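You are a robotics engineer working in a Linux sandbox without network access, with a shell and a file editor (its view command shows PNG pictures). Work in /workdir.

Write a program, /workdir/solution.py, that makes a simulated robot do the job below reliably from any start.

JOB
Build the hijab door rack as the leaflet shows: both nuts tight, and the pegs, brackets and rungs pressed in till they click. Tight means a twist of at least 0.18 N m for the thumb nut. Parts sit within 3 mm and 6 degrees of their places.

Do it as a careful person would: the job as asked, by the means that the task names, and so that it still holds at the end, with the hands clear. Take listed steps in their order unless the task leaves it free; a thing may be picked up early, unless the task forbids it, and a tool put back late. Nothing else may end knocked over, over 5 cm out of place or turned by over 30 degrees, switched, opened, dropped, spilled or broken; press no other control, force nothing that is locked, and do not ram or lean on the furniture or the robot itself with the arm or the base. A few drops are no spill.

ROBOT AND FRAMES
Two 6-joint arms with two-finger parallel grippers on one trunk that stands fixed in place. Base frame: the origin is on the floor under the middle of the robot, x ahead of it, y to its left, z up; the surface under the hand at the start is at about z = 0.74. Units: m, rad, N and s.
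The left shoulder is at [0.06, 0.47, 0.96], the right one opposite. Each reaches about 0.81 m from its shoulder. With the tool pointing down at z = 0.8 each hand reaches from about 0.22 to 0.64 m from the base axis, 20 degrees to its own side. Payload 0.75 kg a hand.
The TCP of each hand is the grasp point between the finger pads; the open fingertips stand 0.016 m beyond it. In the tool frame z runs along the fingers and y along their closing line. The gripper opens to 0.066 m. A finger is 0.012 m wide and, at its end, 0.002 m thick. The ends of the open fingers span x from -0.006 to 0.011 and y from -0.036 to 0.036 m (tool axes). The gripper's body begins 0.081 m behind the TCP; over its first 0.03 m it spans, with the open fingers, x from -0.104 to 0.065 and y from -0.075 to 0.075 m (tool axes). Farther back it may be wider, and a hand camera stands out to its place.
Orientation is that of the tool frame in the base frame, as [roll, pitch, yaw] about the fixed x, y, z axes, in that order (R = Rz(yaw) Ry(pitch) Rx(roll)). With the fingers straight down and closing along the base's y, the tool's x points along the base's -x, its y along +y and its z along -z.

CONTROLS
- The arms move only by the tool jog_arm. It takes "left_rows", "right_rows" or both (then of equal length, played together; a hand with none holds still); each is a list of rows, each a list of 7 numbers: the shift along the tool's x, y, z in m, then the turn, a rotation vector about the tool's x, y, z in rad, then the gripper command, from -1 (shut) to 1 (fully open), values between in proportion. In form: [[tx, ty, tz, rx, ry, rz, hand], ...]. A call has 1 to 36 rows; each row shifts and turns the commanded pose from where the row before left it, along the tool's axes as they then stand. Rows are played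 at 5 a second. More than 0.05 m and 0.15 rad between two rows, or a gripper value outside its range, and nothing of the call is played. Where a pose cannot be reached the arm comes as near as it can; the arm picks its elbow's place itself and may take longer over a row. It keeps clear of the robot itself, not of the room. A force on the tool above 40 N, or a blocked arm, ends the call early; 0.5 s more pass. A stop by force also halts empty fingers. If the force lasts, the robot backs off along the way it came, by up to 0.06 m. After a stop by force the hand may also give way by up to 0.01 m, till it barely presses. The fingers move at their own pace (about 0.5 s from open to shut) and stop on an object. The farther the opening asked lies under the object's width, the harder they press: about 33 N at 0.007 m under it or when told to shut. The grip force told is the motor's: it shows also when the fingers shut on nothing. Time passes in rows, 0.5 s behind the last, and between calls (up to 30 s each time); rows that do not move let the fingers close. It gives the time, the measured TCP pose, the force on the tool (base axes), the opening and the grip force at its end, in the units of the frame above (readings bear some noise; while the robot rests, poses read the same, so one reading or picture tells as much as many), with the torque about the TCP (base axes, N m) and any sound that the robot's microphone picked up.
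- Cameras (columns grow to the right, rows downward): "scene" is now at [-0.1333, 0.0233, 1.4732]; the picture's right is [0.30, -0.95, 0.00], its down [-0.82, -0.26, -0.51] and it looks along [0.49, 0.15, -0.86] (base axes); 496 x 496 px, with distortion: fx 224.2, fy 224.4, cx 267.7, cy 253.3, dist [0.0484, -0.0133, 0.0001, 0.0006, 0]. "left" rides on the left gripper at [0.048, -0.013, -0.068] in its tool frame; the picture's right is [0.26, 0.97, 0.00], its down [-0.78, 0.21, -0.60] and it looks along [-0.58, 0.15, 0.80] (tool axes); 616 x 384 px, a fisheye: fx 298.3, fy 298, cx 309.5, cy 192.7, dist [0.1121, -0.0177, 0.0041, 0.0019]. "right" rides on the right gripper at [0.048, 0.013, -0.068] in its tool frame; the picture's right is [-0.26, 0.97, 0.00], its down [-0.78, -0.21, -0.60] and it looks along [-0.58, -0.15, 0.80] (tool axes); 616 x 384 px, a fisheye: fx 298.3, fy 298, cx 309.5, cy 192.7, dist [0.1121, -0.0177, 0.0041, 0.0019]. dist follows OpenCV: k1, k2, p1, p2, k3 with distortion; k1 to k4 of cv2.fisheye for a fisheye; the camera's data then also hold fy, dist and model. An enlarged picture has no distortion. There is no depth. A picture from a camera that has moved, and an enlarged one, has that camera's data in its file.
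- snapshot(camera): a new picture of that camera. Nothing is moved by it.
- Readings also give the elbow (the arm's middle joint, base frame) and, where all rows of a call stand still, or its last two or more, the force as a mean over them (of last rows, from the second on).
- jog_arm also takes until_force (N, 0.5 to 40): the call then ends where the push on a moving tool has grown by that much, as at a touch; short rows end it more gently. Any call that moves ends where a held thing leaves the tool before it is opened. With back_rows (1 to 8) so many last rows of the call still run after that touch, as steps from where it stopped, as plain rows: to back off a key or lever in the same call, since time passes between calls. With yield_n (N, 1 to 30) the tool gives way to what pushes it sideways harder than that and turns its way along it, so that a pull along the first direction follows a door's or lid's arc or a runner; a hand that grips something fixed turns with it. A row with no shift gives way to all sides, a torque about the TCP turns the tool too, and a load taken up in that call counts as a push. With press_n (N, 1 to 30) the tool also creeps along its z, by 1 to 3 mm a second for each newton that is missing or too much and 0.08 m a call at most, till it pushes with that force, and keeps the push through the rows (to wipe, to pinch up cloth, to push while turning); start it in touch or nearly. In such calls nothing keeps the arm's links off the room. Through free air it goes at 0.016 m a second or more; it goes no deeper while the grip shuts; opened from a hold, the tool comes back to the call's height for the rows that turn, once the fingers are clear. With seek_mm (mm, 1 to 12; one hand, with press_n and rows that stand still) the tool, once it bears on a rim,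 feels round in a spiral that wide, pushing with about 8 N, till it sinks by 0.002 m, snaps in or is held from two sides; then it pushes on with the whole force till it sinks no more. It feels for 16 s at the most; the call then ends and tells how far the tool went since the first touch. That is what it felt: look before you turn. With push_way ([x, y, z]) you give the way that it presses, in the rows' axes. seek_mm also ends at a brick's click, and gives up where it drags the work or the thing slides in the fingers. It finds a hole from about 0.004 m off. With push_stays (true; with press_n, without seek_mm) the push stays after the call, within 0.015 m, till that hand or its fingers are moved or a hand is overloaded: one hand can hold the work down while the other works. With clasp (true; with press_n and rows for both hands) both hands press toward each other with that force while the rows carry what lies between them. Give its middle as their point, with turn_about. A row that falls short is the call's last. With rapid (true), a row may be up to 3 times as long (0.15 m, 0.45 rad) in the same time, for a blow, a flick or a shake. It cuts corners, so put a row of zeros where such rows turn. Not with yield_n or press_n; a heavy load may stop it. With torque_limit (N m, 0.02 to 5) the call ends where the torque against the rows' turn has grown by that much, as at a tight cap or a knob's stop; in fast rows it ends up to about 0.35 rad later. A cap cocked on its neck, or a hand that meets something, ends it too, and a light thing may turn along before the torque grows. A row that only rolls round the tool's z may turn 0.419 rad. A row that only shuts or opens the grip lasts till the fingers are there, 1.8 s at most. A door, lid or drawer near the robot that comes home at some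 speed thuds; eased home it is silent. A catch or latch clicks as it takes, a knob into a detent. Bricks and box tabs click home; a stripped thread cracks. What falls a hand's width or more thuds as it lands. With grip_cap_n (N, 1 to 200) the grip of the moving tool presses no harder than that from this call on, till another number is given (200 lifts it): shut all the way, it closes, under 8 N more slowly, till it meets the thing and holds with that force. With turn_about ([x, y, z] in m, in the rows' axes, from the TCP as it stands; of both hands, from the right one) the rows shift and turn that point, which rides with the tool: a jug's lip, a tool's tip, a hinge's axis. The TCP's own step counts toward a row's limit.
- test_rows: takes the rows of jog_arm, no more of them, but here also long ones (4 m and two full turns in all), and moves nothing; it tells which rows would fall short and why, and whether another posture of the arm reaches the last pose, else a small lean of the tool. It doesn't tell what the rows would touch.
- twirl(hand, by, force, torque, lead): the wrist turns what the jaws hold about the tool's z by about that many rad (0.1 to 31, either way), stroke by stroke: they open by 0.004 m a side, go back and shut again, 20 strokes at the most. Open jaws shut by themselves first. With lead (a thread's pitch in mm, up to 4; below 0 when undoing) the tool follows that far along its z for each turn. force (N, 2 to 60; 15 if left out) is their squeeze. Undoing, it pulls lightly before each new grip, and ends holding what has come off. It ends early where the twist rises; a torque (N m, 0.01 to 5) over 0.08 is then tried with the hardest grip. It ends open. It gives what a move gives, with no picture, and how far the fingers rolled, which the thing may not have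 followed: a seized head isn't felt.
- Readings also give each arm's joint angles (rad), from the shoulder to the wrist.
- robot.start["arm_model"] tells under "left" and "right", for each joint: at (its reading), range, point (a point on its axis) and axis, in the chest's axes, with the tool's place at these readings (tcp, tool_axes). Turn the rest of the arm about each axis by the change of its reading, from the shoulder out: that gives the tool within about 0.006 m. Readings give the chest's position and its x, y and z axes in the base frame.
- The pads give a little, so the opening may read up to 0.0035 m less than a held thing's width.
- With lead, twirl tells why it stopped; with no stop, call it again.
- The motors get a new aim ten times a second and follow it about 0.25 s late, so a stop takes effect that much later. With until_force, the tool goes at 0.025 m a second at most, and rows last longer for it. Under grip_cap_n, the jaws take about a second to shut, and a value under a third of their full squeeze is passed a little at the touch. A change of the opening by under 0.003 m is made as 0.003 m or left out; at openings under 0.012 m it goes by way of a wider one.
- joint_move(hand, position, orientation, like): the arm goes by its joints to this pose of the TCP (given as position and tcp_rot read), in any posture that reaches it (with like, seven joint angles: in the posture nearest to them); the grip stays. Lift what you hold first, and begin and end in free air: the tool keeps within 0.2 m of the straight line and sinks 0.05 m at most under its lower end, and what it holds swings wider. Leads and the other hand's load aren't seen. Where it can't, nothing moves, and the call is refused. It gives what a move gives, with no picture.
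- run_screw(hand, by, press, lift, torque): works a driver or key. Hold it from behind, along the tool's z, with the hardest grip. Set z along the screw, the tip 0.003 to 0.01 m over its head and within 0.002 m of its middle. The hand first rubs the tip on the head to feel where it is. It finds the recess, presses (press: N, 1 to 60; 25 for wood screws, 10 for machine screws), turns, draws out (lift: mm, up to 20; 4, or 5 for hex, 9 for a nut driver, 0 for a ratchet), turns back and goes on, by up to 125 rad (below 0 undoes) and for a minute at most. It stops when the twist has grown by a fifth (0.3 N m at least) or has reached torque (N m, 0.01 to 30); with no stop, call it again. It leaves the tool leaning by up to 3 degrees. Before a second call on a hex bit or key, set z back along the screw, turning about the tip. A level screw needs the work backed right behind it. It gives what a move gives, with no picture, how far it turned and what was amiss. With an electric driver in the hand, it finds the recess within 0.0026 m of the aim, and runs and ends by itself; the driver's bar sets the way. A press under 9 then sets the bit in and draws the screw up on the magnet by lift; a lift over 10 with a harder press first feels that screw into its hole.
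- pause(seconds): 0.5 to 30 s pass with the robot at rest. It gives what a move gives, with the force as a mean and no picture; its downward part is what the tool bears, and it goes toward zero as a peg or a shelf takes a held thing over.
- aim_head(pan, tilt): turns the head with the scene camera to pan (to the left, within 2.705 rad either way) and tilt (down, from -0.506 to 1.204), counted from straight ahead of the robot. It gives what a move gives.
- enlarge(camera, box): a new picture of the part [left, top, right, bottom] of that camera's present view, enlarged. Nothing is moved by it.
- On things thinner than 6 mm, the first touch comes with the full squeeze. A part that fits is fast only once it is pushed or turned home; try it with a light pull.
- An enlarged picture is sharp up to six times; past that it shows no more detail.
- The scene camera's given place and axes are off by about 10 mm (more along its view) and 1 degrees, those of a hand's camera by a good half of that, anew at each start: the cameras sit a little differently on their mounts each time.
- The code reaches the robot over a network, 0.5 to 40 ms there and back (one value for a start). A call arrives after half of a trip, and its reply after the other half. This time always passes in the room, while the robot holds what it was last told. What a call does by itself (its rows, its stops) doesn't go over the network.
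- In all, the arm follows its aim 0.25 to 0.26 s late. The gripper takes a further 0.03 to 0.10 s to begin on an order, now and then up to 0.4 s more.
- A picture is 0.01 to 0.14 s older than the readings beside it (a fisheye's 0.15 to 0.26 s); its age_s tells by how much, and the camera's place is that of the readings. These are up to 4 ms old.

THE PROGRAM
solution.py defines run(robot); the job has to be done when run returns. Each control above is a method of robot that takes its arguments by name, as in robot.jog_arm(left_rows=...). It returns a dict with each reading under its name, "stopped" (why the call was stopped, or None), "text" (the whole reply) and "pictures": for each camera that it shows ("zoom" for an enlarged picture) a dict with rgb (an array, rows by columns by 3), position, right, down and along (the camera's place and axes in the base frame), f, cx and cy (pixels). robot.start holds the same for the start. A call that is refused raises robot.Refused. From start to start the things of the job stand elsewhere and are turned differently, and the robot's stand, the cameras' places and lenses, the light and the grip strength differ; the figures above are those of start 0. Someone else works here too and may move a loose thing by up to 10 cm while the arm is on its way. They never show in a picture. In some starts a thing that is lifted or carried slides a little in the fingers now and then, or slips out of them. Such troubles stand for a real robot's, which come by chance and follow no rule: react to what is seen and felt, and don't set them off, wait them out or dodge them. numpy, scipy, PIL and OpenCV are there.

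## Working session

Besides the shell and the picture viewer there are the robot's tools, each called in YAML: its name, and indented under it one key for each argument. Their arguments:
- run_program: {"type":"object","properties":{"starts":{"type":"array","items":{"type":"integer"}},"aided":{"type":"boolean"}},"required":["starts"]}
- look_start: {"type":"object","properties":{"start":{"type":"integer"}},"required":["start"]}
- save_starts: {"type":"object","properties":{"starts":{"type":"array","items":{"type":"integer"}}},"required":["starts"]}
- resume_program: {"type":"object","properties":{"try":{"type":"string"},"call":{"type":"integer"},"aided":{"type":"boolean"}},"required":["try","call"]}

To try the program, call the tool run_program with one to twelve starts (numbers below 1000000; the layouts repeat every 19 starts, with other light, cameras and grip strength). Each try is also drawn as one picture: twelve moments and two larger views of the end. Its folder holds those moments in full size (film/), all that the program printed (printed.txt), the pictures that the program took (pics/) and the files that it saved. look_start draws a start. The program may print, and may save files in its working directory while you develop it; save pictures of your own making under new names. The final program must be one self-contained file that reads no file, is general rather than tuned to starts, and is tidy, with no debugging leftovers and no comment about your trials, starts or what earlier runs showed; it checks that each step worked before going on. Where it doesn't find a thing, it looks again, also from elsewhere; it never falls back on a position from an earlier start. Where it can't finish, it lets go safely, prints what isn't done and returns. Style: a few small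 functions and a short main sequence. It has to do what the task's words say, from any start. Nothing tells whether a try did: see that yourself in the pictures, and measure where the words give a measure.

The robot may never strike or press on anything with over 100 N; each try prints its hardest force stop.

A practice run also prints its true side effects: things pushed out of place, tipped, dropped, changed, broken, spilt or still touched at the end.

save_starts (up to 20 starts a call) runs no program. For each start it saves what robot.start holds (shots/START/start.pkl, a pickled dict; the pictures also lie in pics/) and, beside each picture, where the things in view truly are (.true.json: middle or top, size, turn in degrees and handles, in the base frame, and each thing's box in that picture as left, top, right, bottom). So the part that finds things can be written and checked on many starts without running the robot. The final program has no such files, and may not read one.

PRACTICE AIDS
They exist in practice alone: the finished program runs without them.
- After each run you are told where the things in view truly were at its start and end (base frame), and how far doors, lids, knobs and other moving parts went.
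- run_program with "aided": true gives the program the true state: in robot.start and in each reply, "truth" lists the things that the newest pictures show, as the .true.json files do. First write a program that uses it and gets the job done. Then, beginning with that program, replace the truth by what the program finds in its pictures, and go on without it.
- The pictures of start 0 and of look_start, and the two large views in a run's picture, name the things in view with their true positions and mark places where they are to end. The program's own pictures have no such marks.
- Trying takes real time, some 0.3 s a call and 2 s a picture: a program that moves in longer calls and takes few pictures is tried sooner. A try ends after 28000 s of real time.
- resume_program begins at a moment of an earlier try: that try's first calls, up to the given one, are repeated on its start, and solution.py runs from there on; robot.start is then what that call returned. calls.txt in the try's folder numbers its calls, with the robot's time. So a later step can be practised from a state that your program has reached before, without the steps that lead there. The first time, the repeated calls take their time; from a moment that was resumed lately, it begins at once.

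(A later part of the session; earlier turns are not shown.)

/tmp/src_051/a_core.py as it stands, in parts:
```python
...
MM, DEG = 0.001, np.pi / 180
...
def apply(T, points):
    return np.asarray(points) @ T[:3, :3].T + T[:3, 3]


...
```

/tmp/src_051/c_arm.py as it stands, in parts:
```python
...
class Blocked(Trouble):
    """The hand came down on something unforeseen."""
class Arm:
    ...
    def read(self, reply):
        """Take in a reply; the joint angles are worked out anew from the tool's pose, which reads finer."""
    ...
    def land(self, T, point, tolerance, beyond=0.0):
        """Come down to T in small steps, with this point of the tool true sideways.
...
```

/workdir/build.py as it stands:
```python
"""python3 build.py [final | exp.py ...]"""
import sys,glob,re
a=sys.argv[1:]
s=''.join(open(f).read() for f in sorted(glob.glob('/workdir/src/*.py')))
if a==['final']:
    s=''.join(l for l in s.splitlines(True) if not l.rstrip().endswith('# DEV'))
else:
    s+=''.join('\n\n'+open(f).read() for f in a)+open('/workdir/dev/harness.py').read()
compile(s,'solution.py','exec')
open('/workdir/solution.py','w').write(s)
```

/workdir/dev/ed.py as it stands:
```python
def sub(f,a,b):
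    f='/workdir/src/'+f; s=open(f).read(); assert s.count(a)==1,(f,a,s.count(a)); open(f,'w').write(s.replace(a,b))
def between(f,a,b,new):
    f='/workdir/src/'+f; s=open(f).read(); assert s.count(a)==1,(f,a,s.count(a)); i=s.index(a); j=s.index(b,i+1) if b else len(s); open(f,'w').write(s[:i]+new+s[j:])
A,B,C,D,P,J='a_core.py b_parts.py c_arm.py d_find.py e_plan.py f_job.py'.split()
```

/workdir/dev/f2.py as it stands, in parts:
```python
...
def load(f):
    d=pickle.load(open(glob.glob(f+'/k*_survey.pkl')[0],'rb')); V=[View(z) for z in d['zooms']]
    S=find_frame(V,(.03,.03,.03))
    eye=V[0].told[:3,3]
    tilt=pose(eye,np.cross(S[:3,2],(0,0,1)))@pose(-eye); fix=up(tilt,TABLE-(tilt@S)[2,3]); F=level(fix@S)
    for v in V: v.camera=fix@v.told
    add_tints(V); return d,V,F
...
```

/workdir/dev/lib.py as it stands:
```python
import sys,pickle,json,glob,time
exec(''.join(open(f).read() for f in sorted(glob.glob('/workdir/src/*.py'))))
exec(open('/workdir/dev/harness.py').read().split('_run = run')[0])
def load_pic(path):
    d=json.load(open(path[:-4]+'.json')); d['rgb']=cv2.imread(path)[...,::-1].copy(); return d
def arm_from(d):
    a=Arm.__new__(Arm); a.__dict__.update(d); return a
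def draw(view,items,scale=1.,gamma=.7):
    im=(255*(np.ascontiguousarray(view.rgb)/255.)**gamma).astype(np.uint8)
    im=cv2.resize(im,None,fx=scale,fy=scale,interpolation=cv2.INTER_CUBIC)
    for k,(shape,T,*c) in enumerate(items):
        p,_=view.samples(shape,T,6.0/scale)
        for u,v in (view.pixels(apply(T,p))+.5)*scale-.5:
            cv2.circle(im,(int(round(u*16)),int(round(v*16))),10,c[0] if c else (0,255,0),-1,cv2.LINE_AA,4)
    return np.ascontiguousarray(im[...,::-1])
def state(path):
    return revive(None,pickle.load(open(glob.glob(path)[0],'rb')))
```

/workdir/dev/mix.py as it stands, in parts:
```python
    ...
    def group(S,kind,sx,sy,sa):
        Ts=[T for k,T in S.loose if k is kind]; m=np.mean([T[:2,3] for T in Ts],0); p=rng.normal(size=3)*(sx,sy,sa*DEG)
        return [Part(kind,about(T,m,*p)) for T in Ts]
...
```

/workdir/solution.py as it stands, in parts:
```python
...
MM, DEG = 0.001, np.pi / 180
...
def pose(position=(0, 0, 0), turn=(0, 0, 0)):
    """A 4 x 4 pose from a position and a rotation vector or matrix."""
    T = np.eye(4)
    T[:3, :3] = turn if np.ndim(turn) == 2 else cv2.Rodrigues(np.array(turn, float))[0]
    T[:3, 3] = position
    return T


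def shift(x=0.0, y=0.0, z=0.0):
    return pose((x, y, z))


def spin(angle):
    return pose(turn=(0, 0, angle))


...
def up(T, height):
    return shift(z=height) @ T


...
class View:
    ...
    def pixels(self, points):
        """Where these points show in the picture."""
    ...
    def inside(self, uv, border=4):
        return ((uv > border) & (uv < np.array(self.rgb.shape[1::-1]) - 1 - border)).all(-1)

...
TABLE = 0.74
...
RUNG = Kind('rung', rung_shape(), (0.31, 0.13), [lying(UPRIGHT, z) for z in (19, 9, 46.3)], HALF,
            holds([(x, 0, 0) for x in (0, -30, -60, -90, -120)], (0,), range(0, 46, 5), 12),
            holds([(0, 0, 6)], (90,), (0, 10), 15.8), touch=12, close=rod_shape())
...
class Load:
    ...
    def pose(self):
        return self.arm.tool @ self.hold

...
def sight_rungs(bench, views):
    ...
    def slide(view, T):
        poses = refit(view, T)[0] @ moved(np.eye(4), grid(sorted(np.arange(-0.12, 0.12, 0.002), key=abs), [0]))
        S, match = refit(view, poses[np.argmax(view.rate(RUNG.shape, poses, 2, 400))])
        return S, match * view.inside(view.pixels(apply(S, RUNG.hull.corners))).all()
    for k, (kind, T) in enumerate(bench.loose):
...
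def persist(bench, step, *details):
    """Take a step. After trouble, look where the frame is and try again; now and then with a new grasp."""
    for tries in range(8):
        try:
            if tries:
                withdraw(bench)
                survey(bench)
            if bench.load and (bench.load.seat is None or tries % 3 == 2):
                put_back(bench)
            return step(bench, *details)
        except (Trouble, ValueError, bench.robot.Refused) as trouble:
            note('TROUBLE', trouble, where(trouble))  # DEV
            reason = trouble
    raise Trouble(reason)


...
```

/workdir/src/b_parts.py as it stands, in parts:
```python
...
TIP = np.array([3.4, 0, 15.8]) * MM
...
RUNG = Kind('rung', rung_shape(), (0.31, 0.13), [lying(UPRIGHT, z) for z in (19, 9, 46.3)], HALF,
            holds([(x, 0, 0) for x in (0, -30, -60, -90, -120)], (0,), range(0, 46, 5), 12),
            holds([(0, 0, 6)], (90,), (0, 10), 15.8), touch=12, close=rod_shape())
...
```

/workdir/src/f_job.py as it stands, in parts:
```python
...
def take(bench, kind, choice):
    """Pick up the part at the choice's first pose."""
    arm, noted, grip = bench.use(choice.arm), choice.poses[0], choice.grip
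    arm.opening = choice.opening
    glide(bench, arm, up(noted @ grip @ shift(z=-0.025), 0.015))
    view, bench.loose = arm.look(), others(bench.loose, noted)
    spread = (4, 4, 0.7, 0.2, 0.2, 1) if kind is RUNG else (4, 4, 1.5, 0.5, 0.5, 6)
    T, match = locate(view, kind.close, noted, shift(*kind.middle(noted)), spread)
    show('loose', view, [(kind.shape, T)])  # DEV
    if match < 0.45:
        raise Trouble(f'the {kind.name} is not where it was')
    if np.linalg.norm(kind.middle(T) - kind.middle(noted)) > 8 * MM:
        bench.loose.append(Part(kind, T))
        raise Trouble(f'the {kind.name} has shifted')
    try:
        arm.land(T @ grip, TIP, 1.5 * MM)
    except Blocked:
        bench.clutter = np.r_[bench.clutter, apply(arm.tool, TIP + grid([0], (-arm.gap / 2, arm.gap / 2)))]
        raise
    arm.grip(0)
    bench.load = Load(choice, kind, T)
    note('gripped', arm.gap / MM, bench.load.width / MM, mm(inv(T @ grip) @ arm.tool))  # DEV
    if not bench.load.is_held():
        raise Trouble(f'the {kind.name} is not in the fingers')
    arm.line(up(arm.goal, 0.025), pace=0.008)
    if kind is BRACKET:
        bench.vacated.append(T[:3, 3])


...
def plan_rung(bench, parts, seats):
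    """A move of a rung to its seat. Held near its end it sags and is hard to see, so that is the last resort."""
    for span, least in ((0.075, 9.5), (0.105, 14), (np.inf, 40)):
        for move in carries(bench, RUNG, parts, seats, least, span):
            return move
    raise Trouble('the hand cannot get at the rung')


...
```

```bash
cd /workdir && python3 - <<'E'
exec(open('/workdir/dev/ed.py').read())
sub(B,"for x in (0, -30, -60, -90, -120)]","for x in (0, -30, -60, -120)]")
sub(J,"((0.075, 9.5), (0.105, 14), (np.inf, 40))","((0.075, 9.5), (np.inf, 40))")
sub(J,"""        arm.land(T @ grip, TIP, 1.5 * MM)
    except Blocked:""","""        arm.land(T @ grip, TIP, 1.5 * MM)
        if apply(arm.tool, TIP)[2] > apply(T @ grip, TIP)[2] + 5 * MM:
            raise Blocked(f'the fingers do not get down to the {kind.name}')
    except Blocked:""")
E
python3 - <<'E'
import re,glob,numpy as np
v=[]
for f in glob.glob('/workdir/runs/048_*/notes.txt')+glob.glob('/workdir/runs/050_*/notes.txt')+glob.glob('/workdir/runs/052_*/notes.txt'):
    lean=0
    for l in open(f):
        m=re.search(r'gripped (\S+) (\S+) \[(.*)\]',l)
        if m: v.append([float(x) for x in m.group(3).split()][:3])
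v=np.array(v); print(len(v),np.percentile(v,[0,1,50,99,100],axis=0).round(1),np.sort(np.hypot(v[:,0],v[:,2]))[-8:].round(1))
E
grep -n -A22 'def rate' src/a_core.py; cat dev/mockall.sh
```

```text
556 [[-4.  -2.6 -1.9]
 [-2.1 -1.7 -1.4]
 [ 0.  -0.   0.2]
 [ 2.3  1.7  2.6]
 [ 3.4  2.3  3.8]] [3.1 3.2 3.2 3.3 3.8 4.2 4.2 4.2]
286:    def rate(self, shape, poses, slack, count=120):
287-        """How well the shape's edges lie on the picture's at each of these poses, all near the first."""
288-        points, directions = self.samples(shape, poses[0], 2.0)
289-        if len(points) < 8:
290-            return np.zeros(len(poses))
291-        pick = np.linspace(0, len(points) - 1, min(count, len(points))).astype(int)
292-        _, normals = self.normals(apply(poses[0], points[pick]), directions[pick] @ poses[0, :3, :3].T)
293-        way = np.round(np.arctan2(normals[:, 1], normals[:, 0]) * 12 / np.pi).astype(int) % 12
294-        return self.lookup(self.field(slack), poses, points[pick], way, 0.2)
295-
296-
297-def scatter(spread, count):
298-    """Small moves, spread at random as widely as given; the first is no move."""
299-    steps = np.random.default_rng(0).normal(size=(count, 6)) * spread
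300-    steps[0] = 0
301-    moves = np.tile(np.eye(4), (count, 1, 1))
302-    moves[:, :3, :3], moves[:, :3, 3] = Rotation.from_rotvec(steps[:, 3:]).as_matrix(), steps[:, :3]
303-    return moves
304-
305-
306-def fit(views, shape, T, spread, reaches=(6, 3, 1.5, 0.8), spacing=3.0, guess=None):
307-    """Slide the shape's edges onto those of the pictures, from T or a guess, and within about spread of T.
308-
#!/bin/bash
cd /workdir; (python3 dev/mock.py 0 1 2 3 4 5 6 7 8 > /tmp/m1.txt 2>&1 & python3 dev/mock.py 9 10 11 12 13 14 15 16 17 18 > /tmp/m2.txt 2>&1; wait); cat /tmp/m1.txt /tmp/m2.txt | cut -c1-200 | awk '{printf "%s:%s ", $1, $0 ~ / ok / ? "ok" : $0}'; echo
```

```bash
cd /workdir && python3 - <<'E'
exec(open('/workdir/dev/ed.py').read())
sub(J,"view.inside(view.pixels(apply(S, RUNG.hull.corners))).all()","view.inside(view.pixels(apply(S, 0.85 * RUNG.hull.corners))).all()")
sub(J,"for tries in range(8):\n        try:","for tries in range(11):\n        try:")
E
python3 build.py; cat > /tmp/sr.py <<'E'
import pickle,glob,sys,time
src=open('/workdir/dev/mock.py').read()
head,tail=src.split("for s in map(int,sys.argv[1:]):",1)
exec(head)
exec(open('/workdir/solution.py').read().split('def sight_rungs')[0].split('class Bench')[0],globals()) if 0 else None
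S={}
exec(open('/workdir/solution.py').read(),S)
S['note']=lambda *a: print('   ',*[np.round(x,2) if not isinstance(x,str) else x for x in a]) if a[0]=='sighted' else None
S['keep']=S['show']=lambda *a,**k:None
class Bn: pass
lev=None
for f in sorted(glob.glob(f'/workdir/runs/{sys.argv[1]}/k*_survey.pkl')):
    k=int(f.split('/k')[-1][:4])
    if lev is not None and k<1130: continue
    d=pickle.load(open(f,'rb')); views=[S['View'](z) for z in d['zooms']]
    if lev is None:
        T=S['find_frame'](views,(.03,.03,.03)); eye=views[0].told[:3,3]
        r=pose(eye,np.cross(T[:3,2],(0,0,1)))@pose(-eye); lev=up(r,TABLE-(r@T)[2,3])
    for v in views: v.camera=lev@v.told
    b=Bn(); b.loose=[S['Part'](S['RUNG'],shift(.578+dx,y,.759)@spin(-2.5*DEG)) for y in (-.016,) for dx in (0,.02,-.02)]
    S['note']=lambda *a:None
    S['sight_rungs'](b,views); print(k,[ (T[:2,3]/MM).round(1).tolist() for _,T in b.loose])
E
python3 /tmp/sr.py 054_start156 2>&1 | tail -20
```

```text
1201 [[579.2, -19.9], [598.0, -16.0], [558.0, -16.0]]
1261 [[580.7, -17.8], [580.9, -17.8], [581.0, -17.8]]
1266 [[580.7, -17.8], [580.8, -17.8], [580.8, -17.8]]
1276 [[580.7, -17.8], [580.9, -17.8], [580.8, -17.8]]
1336 [[582.1, -16.4], [582.1, -16.4], [582.3, -16.4]]
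1341 [[582.2, -16.4], [582.1, -16.4], [582.4, -16.4]]
1351 [[582.4, -16.4], [582.2, -16.4], [582.5, -16.4]]
1411 [[582.1, -14.7], [581.7, -14.7], [582.0, -14.7]]
1416 [[581.8, -14.7], [582.0, -14.7], [581.9, -14.7]]
1426 [[581.8, -14.7], [581.8, -14.7], [581.8, -14.7]]
1486 [[582.7, -15.7], [582.5, -15.7], [582.6, -15.7]]
1491 [[582.4, -15.6], [582.4, -15.7], [582.7, -15.7]]
1501 [[582.5, -15.7], [582.4, -15.6], [582.6, -15.7]]
1561 [[583.1, -18.3], [582.8, -18.3], [583.0, -18.3]]
1566 [[583.0, -18.3], [583.0, -18.3], [583.0, -18.3]]
1576 [[583.0, -18.3], [583.0, -18.3], [582.9, -18.3]]
1625 [[578.2, -21.5], [598.0, -16.0], [578.3, -21.5]]
1630 [[578.2, -21.5], [598.0, -16.0], [578.2, -21.5]]
1640 [[578.2, -21.5], [598.0, -16.0], [578.3, -21.5]]
1710 [[578.0, -16.0], [598.0, -16.0], [558.0, -16.0]]
```

```bash
cd /workdir && python3 build.py && bash dev/mockall.sh; python3 build.py final && awk 'length>120' solution.py | wc -l; grep -c DEV solution.py; wc -l solution.py; python3 -c "import ast;ast.parse(open('/workdir/solution.py').read())"; rm -rf /tmp/src_055; cp -r src /tmp/src_055
```

```text
0:ok 1:ok 2:ok 3:ok 4:ok 5:ok 6:ok 7:ok 8:ok 9:ok 10:ok 11:ok 12:ok 13:ok 14:ok 15:ok 16:ok 17:ok 18:ok 
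0
0
1707 solution.py
```

run_program:
  starts: [171,172,173,174,175,176,177,178,179,180,181,182]

```text
start 171: the program ran to its end; ended at 1592 s after 1318 calls; force stops 0; side effects: none; picture: runs/055_start171/film.png
truly, at the start (base frame, m): rack frame middle [0.501, 0.216, 0.755], turned -87.0 degrees; hanging plate middle [0.498, 0.559, 0.755], turned -85.0 degrees; hanging plate middle [0.596, 0.568, 0.755], turned -85.0 degrees; rung bracket middle [0.448, -0.21, 0.761], turned -89.0 degrees; rung bracket middle [0.359, -0.174, 0.761], turned -100.0 degrees; rung bracket middle [0.494, -0.184, 0.761], turned -83.0 degrees; rung bracket middle [0.484, -0.146, 0.761], turned -86.0 degrees; rung bracket middle [0.612, -0.178, 0.761], turned -90.0 degrees; rung bracket middle [0.554, -0.183, 0.761], turned -98.0 degrees; rung middle [0.455, -0.009, 0.759], turned 1.0 degrees; rung middle [0.456, -0.057, 0.759], turned 1.0 degrees; rung middle [0.456, -0.105, 0.759], turned 1.0 degrees; scarf peg middle [0.378, 0.457, 0.773], turned 82.0 degrees; scarf peg middle [0.432, 0.45, 0.773], turned 82.0 degrees; scarf peg middle [0.485, 0.442, 0.773], turned 82.0 degrees; scarf peg middle [0.539, 0.435, 0.773], turned 82.0 degrees
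truly, at the end (base frame, m): rack frame middle [0.385, 0.208, 0.755], turned -91.0 degrees; hanging plate middle [0.508, 0.055, 0.756], turned -93.0 degrees; hanging plate middle [0.515, 0.355, 0.756], turned -91.0 degrees; rung bracket middle [0.286, 0.061, 0.775], turned -91.0 degrees; rung bracket middle [0.416, 0.058, 0.775], turned -92.0 degrees; rung bracket middle [0.293, 0.361, 0.775], turned -90.0 degrees; rung bracket middle [0.351, 0.059, 0.775], turned -91.0 degrees; rung bracket middle [0.423, 0.357, 0.775], turned 88.0 degrees; rung bracket middle [0.358, 0.359, 0.775], turned 88.0 degrees; rung middle [0.42, 0.207, 0.786], turned -91.0 degrees; rung middle [0.355, 0.209, 0.786], turned -91.0 degrees; rung middle [0.29, 0.211, 0.786], turned 89.0 degrees; scarf peg middle [0.492, 0.306, 0.774], turned 59.0 degrees; scarf peg middle [0.491, 0.256, 0.774], turned 58.0 degrees; scarf peg middle [0.49, 0.206, 0.774], turned 58.0 degrees; scarf peg middle [0.489, 0.156, 0.774], turned 74.0 degrees

start 172: the program ran to its end; ended at 1626 s after 1310 calls; force stops 0; side effects: none; picture: runs/055_start172/film.png
truly, at the start (base frame, m): rack frame middle [0.461, 0.211, 0.755], turned -89.0 degrees; hanging plate middle [0.466, 0.555, 0.755], turned -93.0 degrees; hanging plate middle [0.564, 0.549, 0.755], turned -93.0 degrees; rung bracket middle [0.307, -0.131, 0.761], turned -65.0 degrees; rung bracket middle [0.453, -0.204, 0.761], turned -71.0 degrees; rung bracket middle [0.513, -0.188, 0.761], turned -54.0 degrees; rung bracket middle [0.457, -0.157, 0.761], turned -98.0 degrees; rung bracket middle [0.59, -0.182, 0.761], turned -78.0 degrees; rung bracket middle [0.576, -0.132, 0.761], turned -87.0 degrees; rung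 middle [0.462, 0.008, 0.759], turned -1.0 degrees; rung middle [0.461, -0.04, 0.759], turned -1.0 degrees; rung middle [0.46, -0.088, 0.759], turned -1.0 degrees; scarf peg middle [0.397, 0.435, 0.773], turned 91.0 degrees; scarf peg middle [0.451, 0.436, 0.773], turned 91.0 degrees; scarf peg middle [0.505, 0.436, 0.773], turned 91.0 degrees; scarf peg middle [0.559, 0.437, 0.773], turned 91.0 degrees
truly, at the end (base frame, m): rack frame middle [0.382, 0.221, 0.755], turned -91.0 degrees; hanging plate middle [0.508, 0.069, 0.756], turned -92.0 degrees; hanging plate middle [0.511, 0.369, 0.756], turned -91.0 degrees; rung bracket middle [0.419, 0.371, 0.775], turned -90.0 degrees; rung bracket middle [0.351, 0.072, 0.775], turned -91.0 degrees; rung bracket middle [0.286, 0.072, 0.775], turned 89.0 degrees; rung bracket middle [0.416, 0.071, 0.775], turned -91.0 degrees; rung bracket middle [0.354, 0.372, 0.775], turned 89.0 degrees; rung bracket middle [0.289, 0.372, 0.775], turned 89.0 degrees; rung middle [0.417, 0.221, 0.786], turned -91.0 degrees; rung middle [0.352, 0.222, 0.786], turned -91.0 degrees; rung middle [0.287, 0.222, 0.786], turned 89.0 degrees; scarf peg middle [0.488, 0.27, 0.773], turned 60.0 degrees; scarf peg middle [0.487, 0.22, 0.774], turned 58.0 degrees; scarf peg middle [0.487, 0.17, 0.774], turned 60.0 degrees; scarf peg middle [0.486, 0.12, 0.774], turned 60.0 degrees

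start 173: the program ran to its end; ended at 1585 s after 1310 calls; force stops 0; side effects: none; picture: runs/055_start173/film.png
truly, at the start (base frame, m): rack frame middle [0.441, 0.232, 0.755], turned -87.0 degrees; hanging plate middle [0.538, 0.539, 0.755], turned -90.0 degrees; hanging plate middle [0.636, 0.539, 0.755], turned -90.0 degrees; rung bracket middle [0.331, -0.17, 0.761], turned -114.0 degrees; rung bracket middle [0.39, -0.148, 0.761], turned -64.0 degrees; rung bracket middle [0.313, -0.125, 0.761], turned -103.0 degrees; rung bracket middle [0.464, -0.152, 0.761], turned -77.0 degrees; rung bracket middle [0.552, -0.158, 0.761], turned -63.0 degrees; rung bracket middle [0.62, -0.13, 0.761], turned -51.0 degrees; rung middle [0.453, 0.018, 0.759], turned 1.0 degrees; rung middle [0.454, -0.03, 0.759], turned 1.0 degrees; rung middle [0.455, -0.078, 0.759], turned 1.0 degrees; scarf peg middle [0.323, 0.461, 0.773], turned 90.0 degrees; scarf peg middle [0.377, 0.461, 0.773], turned 90.0 degrees; scarf peg middle [0.431, 0.46, 0.773], turned 90.0 degrees; scarf peg middle [0.485, 0.46, 0.773], turned 90.0 degrees
truly, at the end (base frame, m): rack frame middle [0.392, 0.238, 0.755], turned -90.0 degrees; hanging plate middle [0.52, 0.388, 0.756], turned -89.0 degrees; hanging plate middle [0.52, 0.087, 0.756], turned -90.0 degrees; rung bracket middle [0.362, 0.088, 0.775], turned -90.0 degrees; rung bracket middle [0.297, 0.088, 0.775], turned -90.0 degrees; rung bracket middle [0.428, 0.388, 0.775], turned -89.0 degrees; rung bracket middle [0.427, 0.088, 0.775], turned -89.0 degrees; rung bracket middle [0.298, 0.388, 0.775], turned 91.0 degrees; rung bracket middle [0.363, 0.388, 0.775], turned 89.0 degrees; rung middle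 [0.427, 0.238, 0.786], turned -90.0 degrees; rung middle [0.362, 0.238, 0.786], turned -90.0 degrees; rung middle [0.297, 0.238, 0.786], turned -90.0 degrees; scarf peg middle [0.498, 0.338, 0.774], turned 60.0 degrees; scarf peg middle [0.497, 0.288, 0.774], turned 61.0 degrees; scarf peg middle [0.497, 0.238, 0.773], turned 60.0 degrees; scarf peg middle [0.497, 0.188, 0.773], turned 60.0 degrees

start 174: the program ran to its end; ended at 1682 s after 1397 calls; force stops 0; side effects: none; picture: runs/055_start174/film.png
truly, at the start (base frame, m): rack frame middle [0.458, 0.213, 0.755], turned -85.0 degrees; hanging plate middle [0.482, 0.528, 0.755], turned -77.0 degrees; hanging plate middle [0.578, 0.55, 0.755], turned -77.0 degrees; rung bracket middle [0.301, -0.173, 0.761], turned -61.0 degrees; rung bracket middle [0.409, -0.187, 0.761], turned -69.0 degrees; rung bracket middle [0.352, -0.168, 0.761], turned -97.0 degrees; rung bracket middle [0.486, -0.157, 0.761], turned -104.0 degrees; rung bracket middle [0.559, -0.165, 0.761], turned -76.0 degrees; rung bracket middle [0.657, -0.17, 0.761], turned -85.0 degrees; rung middle [0.518, 0.003, 0.759], turned -2.0 degrees; rung middle [0.516, -0.045, 0.759], turned -2.0 degrees; rung middle [0.514, -0.093, 0.759], turned -2.0 degrees; scarf peg middle [0.317, 0.443, 0.773], turned 86.0 degrees; scarf peg middle [0.371, 0.44, 0.773], turned 86.0 degrees; scarf peg middle [0.425, 0.436, 0.773], turned 86.0 degrees; scarf peg middle [0.479, 0.433, 0.773], turned 86.0 degrees
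truly, at the end (base frame, m): rack frame middle [0.379, 0.216, 0.755], turned -89.0 degrees; hanging plate middle [0.509, 0.067, 0.756], turned -90.0 degrees; hanging plate middle [0.504, 0.368, 0.756], turned -89.0 degrees; rung bracket middle [0.286, 0.065, 0.775], turned -89.0 degrees; rung bracket middle [0.416, 0.066, 0.775], turned -89.0 degrees; rung bracket middle [0.351, 0.065, 0.775], turned -89.0 degrees; rung bracket middle [0.282, 0.365, 0.775], turned -90.0 degrees; rung bracket middle [0.347, 0.365, 0.775], turned 91.0 degrees; rung bracket middle [0.412, 0.366, 0.775], turned -89.0 degrees; rung middle [0.414, 0.216, 0.786], turned -89.0 degrees; rung middle [0.349, 0.215, 0.786], turned -89.0 degrees; rung middle [0.284, 0.215, 0.786], turned 91.0 degrees; scarf peg middle [0.483, 0.317, 0.773], turned 60.0 degrees; scarf peg middle [0.484, 0.267, 0.773], turned 61.0 degrees; scarf peg middle [0.484, 0.217, 0.774], turned 43.0 degrees; scarf peg middle [0.485, 0.167, 0.774], turned 60.0 degrees

start 175: the program ran to its end; ended at 1584 s after 1291 calls; force stops 0; side effects: none; picture: runs/055_start175/film.png
truly, at the start (base frame, m): rack frame middle [0.488, 0.224, 0.755], turned -91.0 degrees; hanging plate middle [0.492, 0.543, 0.755], turned -77.0 degrees; hanging plate middle [0.587, 0.565, 0.755], turned -77.0 degrees; rung bracket middle [0.288, -0.102, 0.761], turned -116.0 degrees; rung bracket middle [0.297, -0.148, 0.761], turned -110.0 degrees; rung bracket middle [0.353, -0.17, 0.761], turned -91.0 degrees; rung bracket middle [0.416, -0.176, 0.761], turned -132.0 degrees; rung bracket middle [0.466, -0.197, 0.761], turned -102.0 degrees; rung bracket middle [0.592, -0.159, 0.761], turned -114.0 degrees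; rung middle [0.569, 0.02, 0.759], turned -1.0 degrees; rung middle [0.568, -0.027, 0.759], turned -1.0 degrees; rung middle [0.568, -0.075, 0.759], turned -1.0 degrees; scarf peg middle [0.356, 0.443, 0.773], turned 91.0 degrees; scarf peg middle [0.41, 0.444, 0.773], turned 91.0 degrees; scarf peg middle [0.464, 0.445, 0.773], turned 91.0 degrees; scarf peg middle [0.518, 0.445, 0.773], turned 91.0 degrees
truly, at the end (base frame, m): rack frame middle [0.386, 0.234, 0.755], turned -91.0 degrees; hanging plate middle [0.511, 0.081, 0.756], turned -91.0 degrees; hanging plate middle [0.516, 0.381, 0.756], turned -91.0 degrees; rung bracket middle [0.424, 0.384, 0.775], turned -91.0 degrees; rung bracket middle [0.288, 0.086, 0.775], turned -91.0 degrees; rung bracket middle [0.353, 0.085, 0.775], turned -91.0 degrees; rung bracket middle [0.418, 0.084, 0.775], turned -91.0 degrees; rung bracket middle [0.294, 0.386, 0.775], turned -91.0 degrees; rung bracket middle [0.359, 0.385, 0.775], turned -91.0 degrees; rung middle [0.421, 0.234, 0.786], turned -91.0 degrees; rung middle [0.291, 0.236, 0.786], turned 89.0 degrees; rung middle [0.356, 0.235, 0.786], turned 89.0 degrees; scarf peg middle [0.493, 0.332, 0.774], turned 59.0 degrees; scarf peg middle [0.492, 0.282, 0.774], turned 58.0 degrees; scarf peg middle [0.491, 0.232, 0.774], turned 59.0 degrees; scarf peg middle [0.49, 0.182, 0.774], turned 59.0 degrees

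start 176: the program ran to its end; ended at 1747 s after 1419 calls; force stops 0; side effects: none; picture: runs/055_start176/film.png
truly, at the start (base frame, m): rack frame middle [0.484, 0.203, 0.755], turned -87.0 degrees; hanging plate middle [0.461, 0.575, 0.755], turned -84.0 degrees; hanging plate middle [0.559, 0.584, 0.755], turned -84.0 degrees; rung bracket middle [0.324, -0.189, 0.761], turned -128.0 degrees; rung bracket middle [0.399, -0.193, 0.761], turned -118.0 degrees; rung bracket middle [0.375, -0.138, 0.761], turned -55.0 degrees; rung bracket middle [0.557, -0.181, 0.761], turned -111.0 degrees; rung bracket middle [0.661, -0.162, 0.761], turned -99.0 degrees; rung bracket middle [0.616, -0.172, 0.761], turned -103.0 degrees; rung middle [0.465, 0.003, 0.759], turned 0.0 degrees; rung middle [0.465, -0.045, 0.759], turned 0.0 degrees; rung middle [0.465, -0.093, 0.759], turned 0.0 degrees; scarf peg middle [0.344, 0.463, 0.773], turned 88.0 degrees; scarf peg middle [0.398, 0.461, 0.773], turned 88.0 degrees; scarf peg middle [0.452, 0.46, 0.773], turned 88.0 degrees; scarf peg middle [0.506, 0.458, 0.773], turned 88.0 degrees
truly, at the end (base frame, m): rack frame middle [0.388, 0.218, 0.755], turned -88.0 degrees; hanging plate middle [0.521, 0.072, 0.756], turned -88.0 degrees; hanging plate middle [0.508, 0.372, 0.756], turned -88.0 degrees; rung bracket middle [0.364, 0.066, 0.775], turned -88.0 degrees; rung bracket middle [0.429, 0.069, 0.775], turned -88.0 degrees; rung bracket middle [0.299, 0.064, 0.775], turned -88.0 degrees; rung bracket middle [0.287, 0.364, 0.775], turned -88.0 degrees; rung bracket middle [0.417, 0.369, 0.775], turned -88.0 degrees; rung bracket middle [0.352, 0.366, 0.775], turned 92.0 degrees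; rung middle [0.423, 0.219, 0.786], turned -88.0 degrees; rung middle [0.358, 0.216, 0.786], turned -88.0 degrees; rung middle [0.293, 0.214, 0.786], turned 92.0 degrees; scarf peg middle [0.489, 0.322, 0.774], turned 61.0 degrees; scarf peg middle [0.491, 0.272, 0.774], turned 62.0 degrees; scarf peg middle [0.493, 0.222, 0.774], turned 63.0 degrees; scarf peg middle [0.495, 0.172, 0.774], turned 40.0 degrees

start 177: the program ran to its end; ended at 1708 s after 1431 calls; force stops 1, the hardest at 43 N; side effects: none; picture: runs/055_start177/film.png
truly, at the start (base frame, m): rack frame middle [0.464, 0.217, 0.755], turned -96.0 degrees; hanging plate middle [0.489, 0.575, 0.755], turned -94.0 degrees; hanging plate middle [0.587, 0.568, 0.755], turned -94.0 degrees; rung bracket middle [0.33, -0.185, 0.761], turned -101.0 degrees; rung bracket middle [0.377, -0.187, 0.761], turned -83.0 degrees; rung bracket middle [0.422, -0.176, 0.761], turned -104.0 degrees; rung bracket middle [0.499, -0.15, 0.761], turned -73.0 degrees; rung bracket middle [0.663, -0.085, 0.761], turned -87.0 degrees; rung bracket middle [0.621, -0.193, 0.761], turned -55.0 degrees; rung middle [0.438, -0.006, 0.759], turned 3.0 degrees; rung middle [0.44, -0.054, 0.759], turned 3.0 degrees; rung middle [0.442, -0.102, 0.759], turned 3.0 degrees; scarf peg middle [0.368, 0.442, 0.773], turned 93.0 degrees; scarf peg middle [0.422, 0.445, 0.773], turned 93.0 degrees; scarf peg middle [0.476, 0.448, 0.773], turned 93.0 degrees; scarf peg middle [0.53, 0.451, 0.773], turned 93.0 degrees
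truly, at the end (base frame, m): rack frame middle [0.387, 0.211, 0.755], turned -89.0 degrees; hanging plate middle [0.518, 0.063, 0.756], turned -89.0 degrees; hanging plate middle [0.511, 0.363, 0.756], turned -89.0 degrees; rung bracket middle [0.425, 0.062, 0.775], turned -89.0 degrees; rung bracket middle [0.36, 0.061, 0.775], turned -90.0 degrees; rung bracket middle [0.295, 0.059, 0.775], turned -87.0 degrees; rung bracket middle [0.289, 0.359, 0.775], turned 91.0 degrees; rung bracket middle [0.419, 0.362, 0.775], turned -89.0 degrees; rung bracket middle [0.354, 0.36, 0.775], turned 90.0 degrees; rung middle [0.422, 0.212, 0.786], turned -89.0 degrees; rung middle [0.357, 0.211, 0.786], turned -89.0 degrees; rung middle [0.292, 0.209, 0.786], turned 91.0 degrees; scarf peg middle [0.49, 0.313, 0.774], turned 60.0 degrees; scarf peg middle [0.491, 0.263, 0.774], turned 62.0 degrees; scarf peg middle [0.492, 0.213, 0.773], turned 60.0 degrees; scarf peg middle [0.493, 0.163, 0.773], turned 61.0 degrees

start 178: the program ran to its end; ended at 1656 s after 1345 calls; force stops 0; side effects: none; picture: runs/055_start178/film.png
truly, at the start (base frame, m): rack frame middle [0.462, 0.219, 0.755], turned -85.0 degrees; hanging plate middle [0.493, 0.565, 0.755], turned -91.0 degrees; hanging plate middle [0.591, 0.563, 0.755], turned -91.0 degrees; rung bracket middle [0.291, -0.161, 0.761], turned -98.0 degrees; rung bracket middle [0.375, -0.174, 0.761], turned -92.0 degrees; rung bracket middle [0.443, -0.181, 0.761], turned -70.0 degrees; rung bracket middle [0.508, -0.167, 0.761], turned -95.0 degrees; rung bracket middle [0.673, -0.136, 0.761], turned -125.0 degrees; rung bracket middle [0.621, -0.166, 0.761], turned -94.0 degrees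; rung middle [0.44, -0.005, 0.759], turned -1.0 degrees; rung middle [0.439, -0.053, 0.759], turned -1.0 degrees; rung middle [0.438, -0.101, 0.759], turned -1.0 degrees; scarf peg middle [0.308, 0.454, 0.773], turned 85.0 degrees; scarf peg middle [0.362, 0.45, 0.773], turned 85.0 degrees; scarf peg middle [0.415, 0.445, 0.773], turned 85.0 degrees; scarf peg middle [0.469, 0.441, 0.773], turned 85.0 degrees
truly, at the end (base frame, m): rack frame middle [0.387, 0.209, 0.755], turned -90.0 degrees; hanging plate middle [0.515, 0.059, 0.756], turned -90.0 degrees; hanging plate middle [0.513, 0.359, 0.756], turned -90.0 degrees; rung bracket middle [0.423, 0.059, 0.775], turned -90.0 degrees; rung bracket middle [0.358, 0.059, 0.775], turned -89.0 degrees; rung bracket middle [0.293, 0.058, 0.775], turned -88.0 degrees; rung bracket middle [0.291, 0.358, 0.775], turned 91.0 degrees; rung bracket middle [0.421, 0.359, 0.775], turned -89.0 degrees; rung bracket middle [0.356, 0.359, 0.775], turned 90.0 degrees; rung middle [0.422, 0.209, 0.786], turned -90.0 degrees; rung middle [0.357, 0.209, 0.786], turned -90.0 degrees; rung middle [0.292, 0.208, 0.786], turned 90.0 degrees; scarf peg middle [0.492, 0.309, 0.774], turned 61.0 degrees; scarf peg middle [0.492, 0.26, 0.774], turned 62.0 degrees; scarf peg middle [0.492, 0.209, 0.773], turned 61.0 degrees; scarf peg middle [0.492, 0.159, 0.773], turned 60.0 degrees

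start 179: the program ran to its end; ended at 1696 s after 1369 calls; force stops 0; side effects: none; picture: runs/055_start179/film.png
truly, at the start (base frame, m): rack frame middle [0.508, 0.222, 0.755], turned -92.0 degrees; hanging plate middle [0.591, 0.542, 0.755], turned -92.0 degrees; hanging plate middle [0.689, 0.539, 0.755], turned -92.0 degrees; rung bracket middle [0.359, -0.18, 0.761], turned -80.0 degrees; rung bracket middle [0.293, -0.147, 0.761], turned -87.0 degrees; rung bracket middle [0.454, -0.165, 0.761], turned -64.0 degrees; rung bracket middle [0.399, -0.137, 0.761], turned -73.0 degrees; rung bracket middle [0.519, -0.17, 0.761], turned -72.0 degrees; rung bracket middle [0.634, -0.156, 0.761], turned -115.0 degrees; rung middle [0.447, 0.013, 0.759], turned -4.0 degrees; rung middle [0.444, -0.034, 0.759], turned -4.0 degrees; rung middle [0.441, -0.082, 0.759], turned -4.0 degrees; scarf peg middle [0.381, 0.456, 0.773], turned 87.0 degrees; scarf peg middle [0.435, 0.454, 0.773], turned 87.0 degrees; scarf peg middle [0.489, 0.451, 0.773], turned 87.0 degrees; scarf peg middle [0.542, 0.449, 0.773], turned 87.0 degrees
truly, at the end (base frame, m): rack frame middle [0.38, 0.234, 0.755], turned -89.0 degrees; hanging plate middle [0.506, 0.385, 0.756], turned -89.0 degrees; hanging plate middle [0.509, 0.084, 0.756], turned -90.0 degrees; rung bracket middle [0.351, 0.084, 0.775], turned -89.0 degrees; rung bracket middle [0.413, 0.384, 0.775], turned -89.0 degrees; rung bracket middle [0.416, 0.084, 0.775], turned -89.0 degrees; rung bracket middle [0.286, 0.083, 0.775], turned -89.0 degrees; rung bracket middle [0.283, 0.383, 0.775], turned 91.0 degrees; rung bracket middle [0.348, 0.384, 0.775], turned -89.0 degrees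; rung middle [0.415, 0.234, 0.786], turned -89.0 degrees; rung middle [0.35, 0.234, 0.786], turned -89.0 degrees; rung middle [0.285, 0.233, 0.786], turned -89.0 degrees; scarf peg middle [0.483, 0.335, 0.774], turned 60.0 degrees; scarf peg middle [0.484, 0.285, 0.773], turned 61.0 degrees; scarf peg middle [0.485, 0.235, 0.773], turned 61.0 degrees; scarf peg middle [0.485, 0.185, 0.773], turned 61.0 degrees

start 180: the program ran to its end; ended at 1772 s after 1452 calls; force stops 0; side effects: none; picture: runs/055_start180/film.png
truly, at the start (base frame, m): rack frame middle [0.453, 0.222, 0.755], turned -80.0 degrees; hanging plate middle [0.46, 0.564, 0.755], turned -92.0 degrees; hanging plate middle [0.558, 0.561, 0.755], turned -92.0 degrees; rung bracket middle [0.307, -0.176, 0.761], turned -66.0 degrees; rung bracket middle [0.442, -0.192, 0.761], turned -54.0 degrees; rung bracket middle [0.453, -0.146, 0.761], turned -95.0 degrees; rung bracket middle [0.386, -0.148, 0.761], turned -58.0 degrees; rung bracket middle [0.49, -0.19, 0.761], turned -98.0 degrees; rung bracket middle [0.513, -0.153, 0.761], turned -105.0 degrees; rung middle [0.475, -0.002, 0.759], turned 0.0 degrees; rung middle [0.475, -0.05, 0.759], turned 0.0 degrees; rung middle [0.475, -0.098, 0.759], turned 0.0 degrees; scarf peg middle [0.368, 0.458, 0.773], turned 87.0 degrees; scarf peg middle [0.422, 0.455, 0.773], turned 87.0 degrees; scarf peg middle [0.475, 0.453, 0.773], turned 87.0 degrees; scarf peg middle [0.529, 0.45, 0.773], turned 87.0 degrees
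truly, at the end (base frame, m): rack frame middle [0.393, 0.215, 0.755], turned -90.0 degrees; hanging plate middle [0.52, 0.065, 0.756], turned -90.0 degrees; hanging plate middle [0.52, 0.364, 0.756], turned -91.0 degrees; rung bracket middle [0.363, 0.065, 0.775], turned -90.0 degrees; rung bracket middle [0.428, 0.065, 0.775], turned -90.0 degrees; rung bracket middle [0.299, 0.365, 0.775], turned 90.0 degrees; rung bracket middle [0.298, 0.065, 0.775], turned -90.0 degrees; rung bracket middle [0.364, 0.365, 0.775], turned 91.0 degrees; rung bracket middle [0.429, 0.365, 0.775], turned -90.0 degrees; rung middle [0.428, 0.215, 0.786], turned -90.0 degrees; rung middle [0.363, 0.215, 0.786], turned -90.0 degrees; rung middle [0.298, 0.215, 0.786], turned 90.0 degrees; scarf peg middle [0.498, 0.315, 0.773], turned 61.0 degrees; scarf peg middle [0.498, 0.265, 0.773], turned 61.0 degrees; scarf peg middle [0.498, 0.215, 0.773], turned 60.0 degrees; scarf peg middle [0.498, 0.165, 0.774], turned 60.0 degrees

start 181: the program ran to its end; ended at 1683 s after 1399 calls; force stops 0; side effects: none; picture: runs/055_start181/film.png
truly, at the start (base frame, m): rack frame middle [0.49, 0.227, 0.755], turned -92.0 degrees; hanging plate middle [0.524, 0.551, 0.755], turned -97.0 degrees; hanging plate middle [0.622, 0.54, 0.755], turned -97.0 degrees; rung bracket middle [0.358, -0.183, 0.761], turned -90.0 degrees; rung bracket middle [0.43, -0.183, 0.761], turned -96.0 degrees; rung bracket middle [0.445, -0.143, 0.761], turned -86.0 degrees; rung bracket middle [0.52, -0.191, 0.761], turned -93.0 degrees; rung bracket middle [0.665, -0.127, 0.761], turned -76.0 degrees; rung bracket middle [0.64, -0.172, 0.761], turned -89.0 degrees; rung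 middle [0.447, -0.008, 0.759], turned 0.0 degrees; rung middle [0.447, -0.056, 0.759], turned 0.0 degrees; rung middle [0.447, -0.104, 0.759], turned 0.0 degrees; scarf peg middle [0.293, 0.461, 0.773], turned 83.0 degrees; scarf peg middle [0.347, 0.455, 0.773], turned 83.0 degrees; scarf peg middle [0.4, 0.448, 0.773], turned 83.0 degrees; scarf peg middle [0.454, 0.442, 0.773], turned 83.0 degrees
truly, at the end (base frame, m): rack frame middle [0.385, 0.206, 0.755], turned -90.0 degrees; hanging plate middle [0.511, 0.356, 0.756], turned -89.0 degrees; hanging plate middle [0.514, 0.056, 0.756], turned -90.0 degrees; rung bracket middle [0.357, 0.056, 0.775], turned -89.0 degrees; rung bracket middle [0.422, 0.056, 0.775], turned -90.0 degrees; rung bracket middle [0.292, 0.055, 0.775], turned -89.0 degrees; rung bracket middle [0.289, 0.355, 0.775], turned -89.0 degrees; rung bracket middle [0.419, 0.356, 0.775], turned -90.0 degrees; rung bracket middle [0.354, 0.356, 0.775], turned 90.0 degrees; rung middle [0.42, 0.206, 0.786], turned -90.0 degrees; rung middle [0.355, 0.206, 0.786], turned -89.0 degrees; rung middle [0.29, 0.205, 0.786], turned 90.0 degrees; scarf peg middle [0.49, 0.307, 0.774], turned 60.0 degrees; scarf peg middle [0.49, 0.256, 0.774], turned 62.0 degrees; scarf peg middle [0.49, 0.207, 0.773], turned 60.0 degrees; scarf peg middle [0.491, 0.157, 0.774], turned 61.0 degrees

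start 182: the program ran to its end; ended at 1675 s after 1367 calls; force stops 0; side effects: none; picture: runs/055_start182/film.png
truly, at the start (base frame, m): rack frame middle [0.513, 0.209, 0.755], turned -90.0 degrees; hanging plate middle [0.507, 0.588, 0.755], turned -107.0 degrees; hanging plate middle [0.601, 0.559, 0.755], turned -107.0 degrees; rung bracket middle [0.376, -0.193, 0.761], turned -98.0 degrees; rung bracket middle [0.379, -0.152, 0.761], turned -74.0 degrees; rung bracket middle [0.454, -0.15, 0.761], turned -50.0 degrees; rung bracket middle [0.516, -0.194, 0.761], turned -78.0 degrees; rung bracket middle [0.47, -0.193, 0.761], turned -98.0 degrees; rung bracket middle [0.552, -0.133, 0.761], turned -118.0 degrees; rung middle [0.472, 0.008, 0.759], turned -1.0 degrees; rung middle [0.471, -0.04, 0.759], turned -1.0 degrees; rung middle [0.47, -0.088, 0.759], turned -1.0 degrees; scarf peg middle [0.289, 0.454, 0.773], turned 89.0 degrees; scarf peg middle [0.343, 0.453, 0.773], turned 89.0 degrees; scarf peg middle [0.397, 0.452, 0.773], turned 89.0 degrees; scarf peg middle [0.451, 0.45, 0.773], turned 89.0 degrees
truly, at the end (base frame, m): rack frame middle [0.388, 0.223, 0.755], turned -89.0 degrees; hanging plate middle [0.516, 0.074, 0.756], turned -91.0 degrees; hanging plate middle [0.513, 0.374, 0.756], turned -91.0 degrees; rung bracket middle [0.359, 0.073, 0.775], turned -89.0 degrees; rung bracket middle [0.294, 0.072, 0.775], turned -90.0 degrees; rung bracket middle [0.424, 0.074, 0.775], turned -89.0 degrees; rung bracket middle [0.356, 0.373, 0.775], turned 91.0 degrees; rung bracket middle [0.291, 0.372, 0.775], turned -89.0 degrees; rung bracket middle [0.421, 0.374, 0.775], turned -90.0 degrees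; rung middle [0.423, 0.224, 0.786], turned -89.0 degrees; rung middle [0.358, 0.223, 0.786], turned -89.0 degrees; rung middle [0.293, 0.222, 0.786], turned 91.0 degrees; scarf peg middle [0.492, 0.324, 0.774], turned 64.0 degrees; scarf peg middle [0.492, 0.274, 0.773], turned 61.0 degrees; scarf peg middle [0.493, 0.224, 0.773], turned 61.0 degrees; scarf peg middle [0.493, 0.174, 0.773], turned 61.0 degrees
```

```bash
cd /workdir; for d in runs/055_*; do echo "$d printed=$(wc -c < $d/printed.txt) snaps=$(grep -c -i snap\\b $d/calls.txt) $(grep -i -c 'stopped' $d/calls.txt)"; done; ls runs/055_start177 runs/055_start177/film; sed -n 400,403p runs/055_start177/calls.txt | cut -c1-300; cat dev/tw2.py | head -30
```

```text
runs/055_start171 printed=0 snaps=0 0
runs/055_start172 printed=0 snaps=0 0
runs/055_start173 printed=0 snaps=0 0
runs/055_start174 printed=0 snaps=0 0
runs/055_start175 printed=0 snaps=0 0
runs/055_start176 printed=0 snaps=0 0
runs/055_start177 printed=0 snaps=0 0
runs/055_start178 printed=0 snaps=0 0
runs/055_start179 printed=0 snaps=0 0
runs/055_start180 printed=0 snaps=0 0
runs/055_start181 printed=0 snaps=0 0
runs/055_start182 printed=0 snaps=0 0
runs/055_start177:
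calls.txt
film
film.png
pics
printed.txt
solution.py

runs/055_start177/film:
00_0s.png
01_63s.png
02_111s.png
03_201s.png
04_310s.png
05_478s.png
06_687s.png
07_817s.png
08_1007s.png
09_1309s.png
10_1476s.png
11_1708s.png
400 519.7 s jog_arm
401 520.5 s jog_arm
402 521.6 s jog_arm
403 525.1 s jog_arm
import pickle,numpy as np,sys,glob,re
for d in sorted(glob.glob(f'runs/{sys.argv[1]}_start*')):
    try: L=pickle.load(open(d+'/log.pkl','rb'))
    except Exception: continue
    R={n:r for n,name,a,r in L}
    for l in open(d+'/notes.txt'):
        m=re.match(r'\[(\d+)\] twists',l)
        if m:
            n=int(m.group(1)); k=n
            while R[k]['left_finger_gap']<0.035: k-=1
            ks=list(range(k+1,n+1))
            tq=[R[i]['left_ft_torque'][2] for i in ks]
            print(d[-2:],f"F{R[ks[1]]['left_grip_force']:.0f} g0 {R[ks[0]]['left_finger_gap']*1e3:.1f} idle {np.median(tq[1:max(2,len(tq)-6)]):.2f} |",' '.join(f"{R[i]['left_ft_torque'][2]:.2f}/{R[i]['left_finger_gap']*1e3:.1f}" for i in ks[-6:]))
```

```bash
cd /workdir && python3 - <<'E'
from PIL import Image
import glob
im=Image.open('runs/055_start171/film.png'); print(im.size)
print(Image.open(glob.glob('runs/055_start171/film/11_*')[0]).size)
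E
ls runs/055_start171/pics | tail -6; awk '{print $1,$2,$4}' runs/055_start177/calls.txt | grep -E 'aim_head' | tr '\n' ';' | cut -c1-600; echo;  awk '{print $1,$2,$4}' runs/055_start171/calls.txt | grep -E 'aim_head' | tr '\n' ';' | cut -c1-600
```

```text
(1280, 1000)
(640, 400)
971_left.json
971_left.png
976_right.json
976_right.png
992_right.json
992_right.png
5 7.3 aim_head;31 63.1 aim_head;54 93.6 aim_head;80 123.1 aim_head;544 698.4 aim_head;1179 1394.2 aim_head;1251 1476.1 aim_head;1315 1556.6 aim_head;1369 1628.2 aim_head;

5 6.7 aim_head;31 61.9 aim_head;54 92.9 aim_head;80 122.0 aim_head;488 643.1 aim_head;1156 1379.1 aim_head;1206 1443.6 aim_head;1265 1519.5 aim_head;
```

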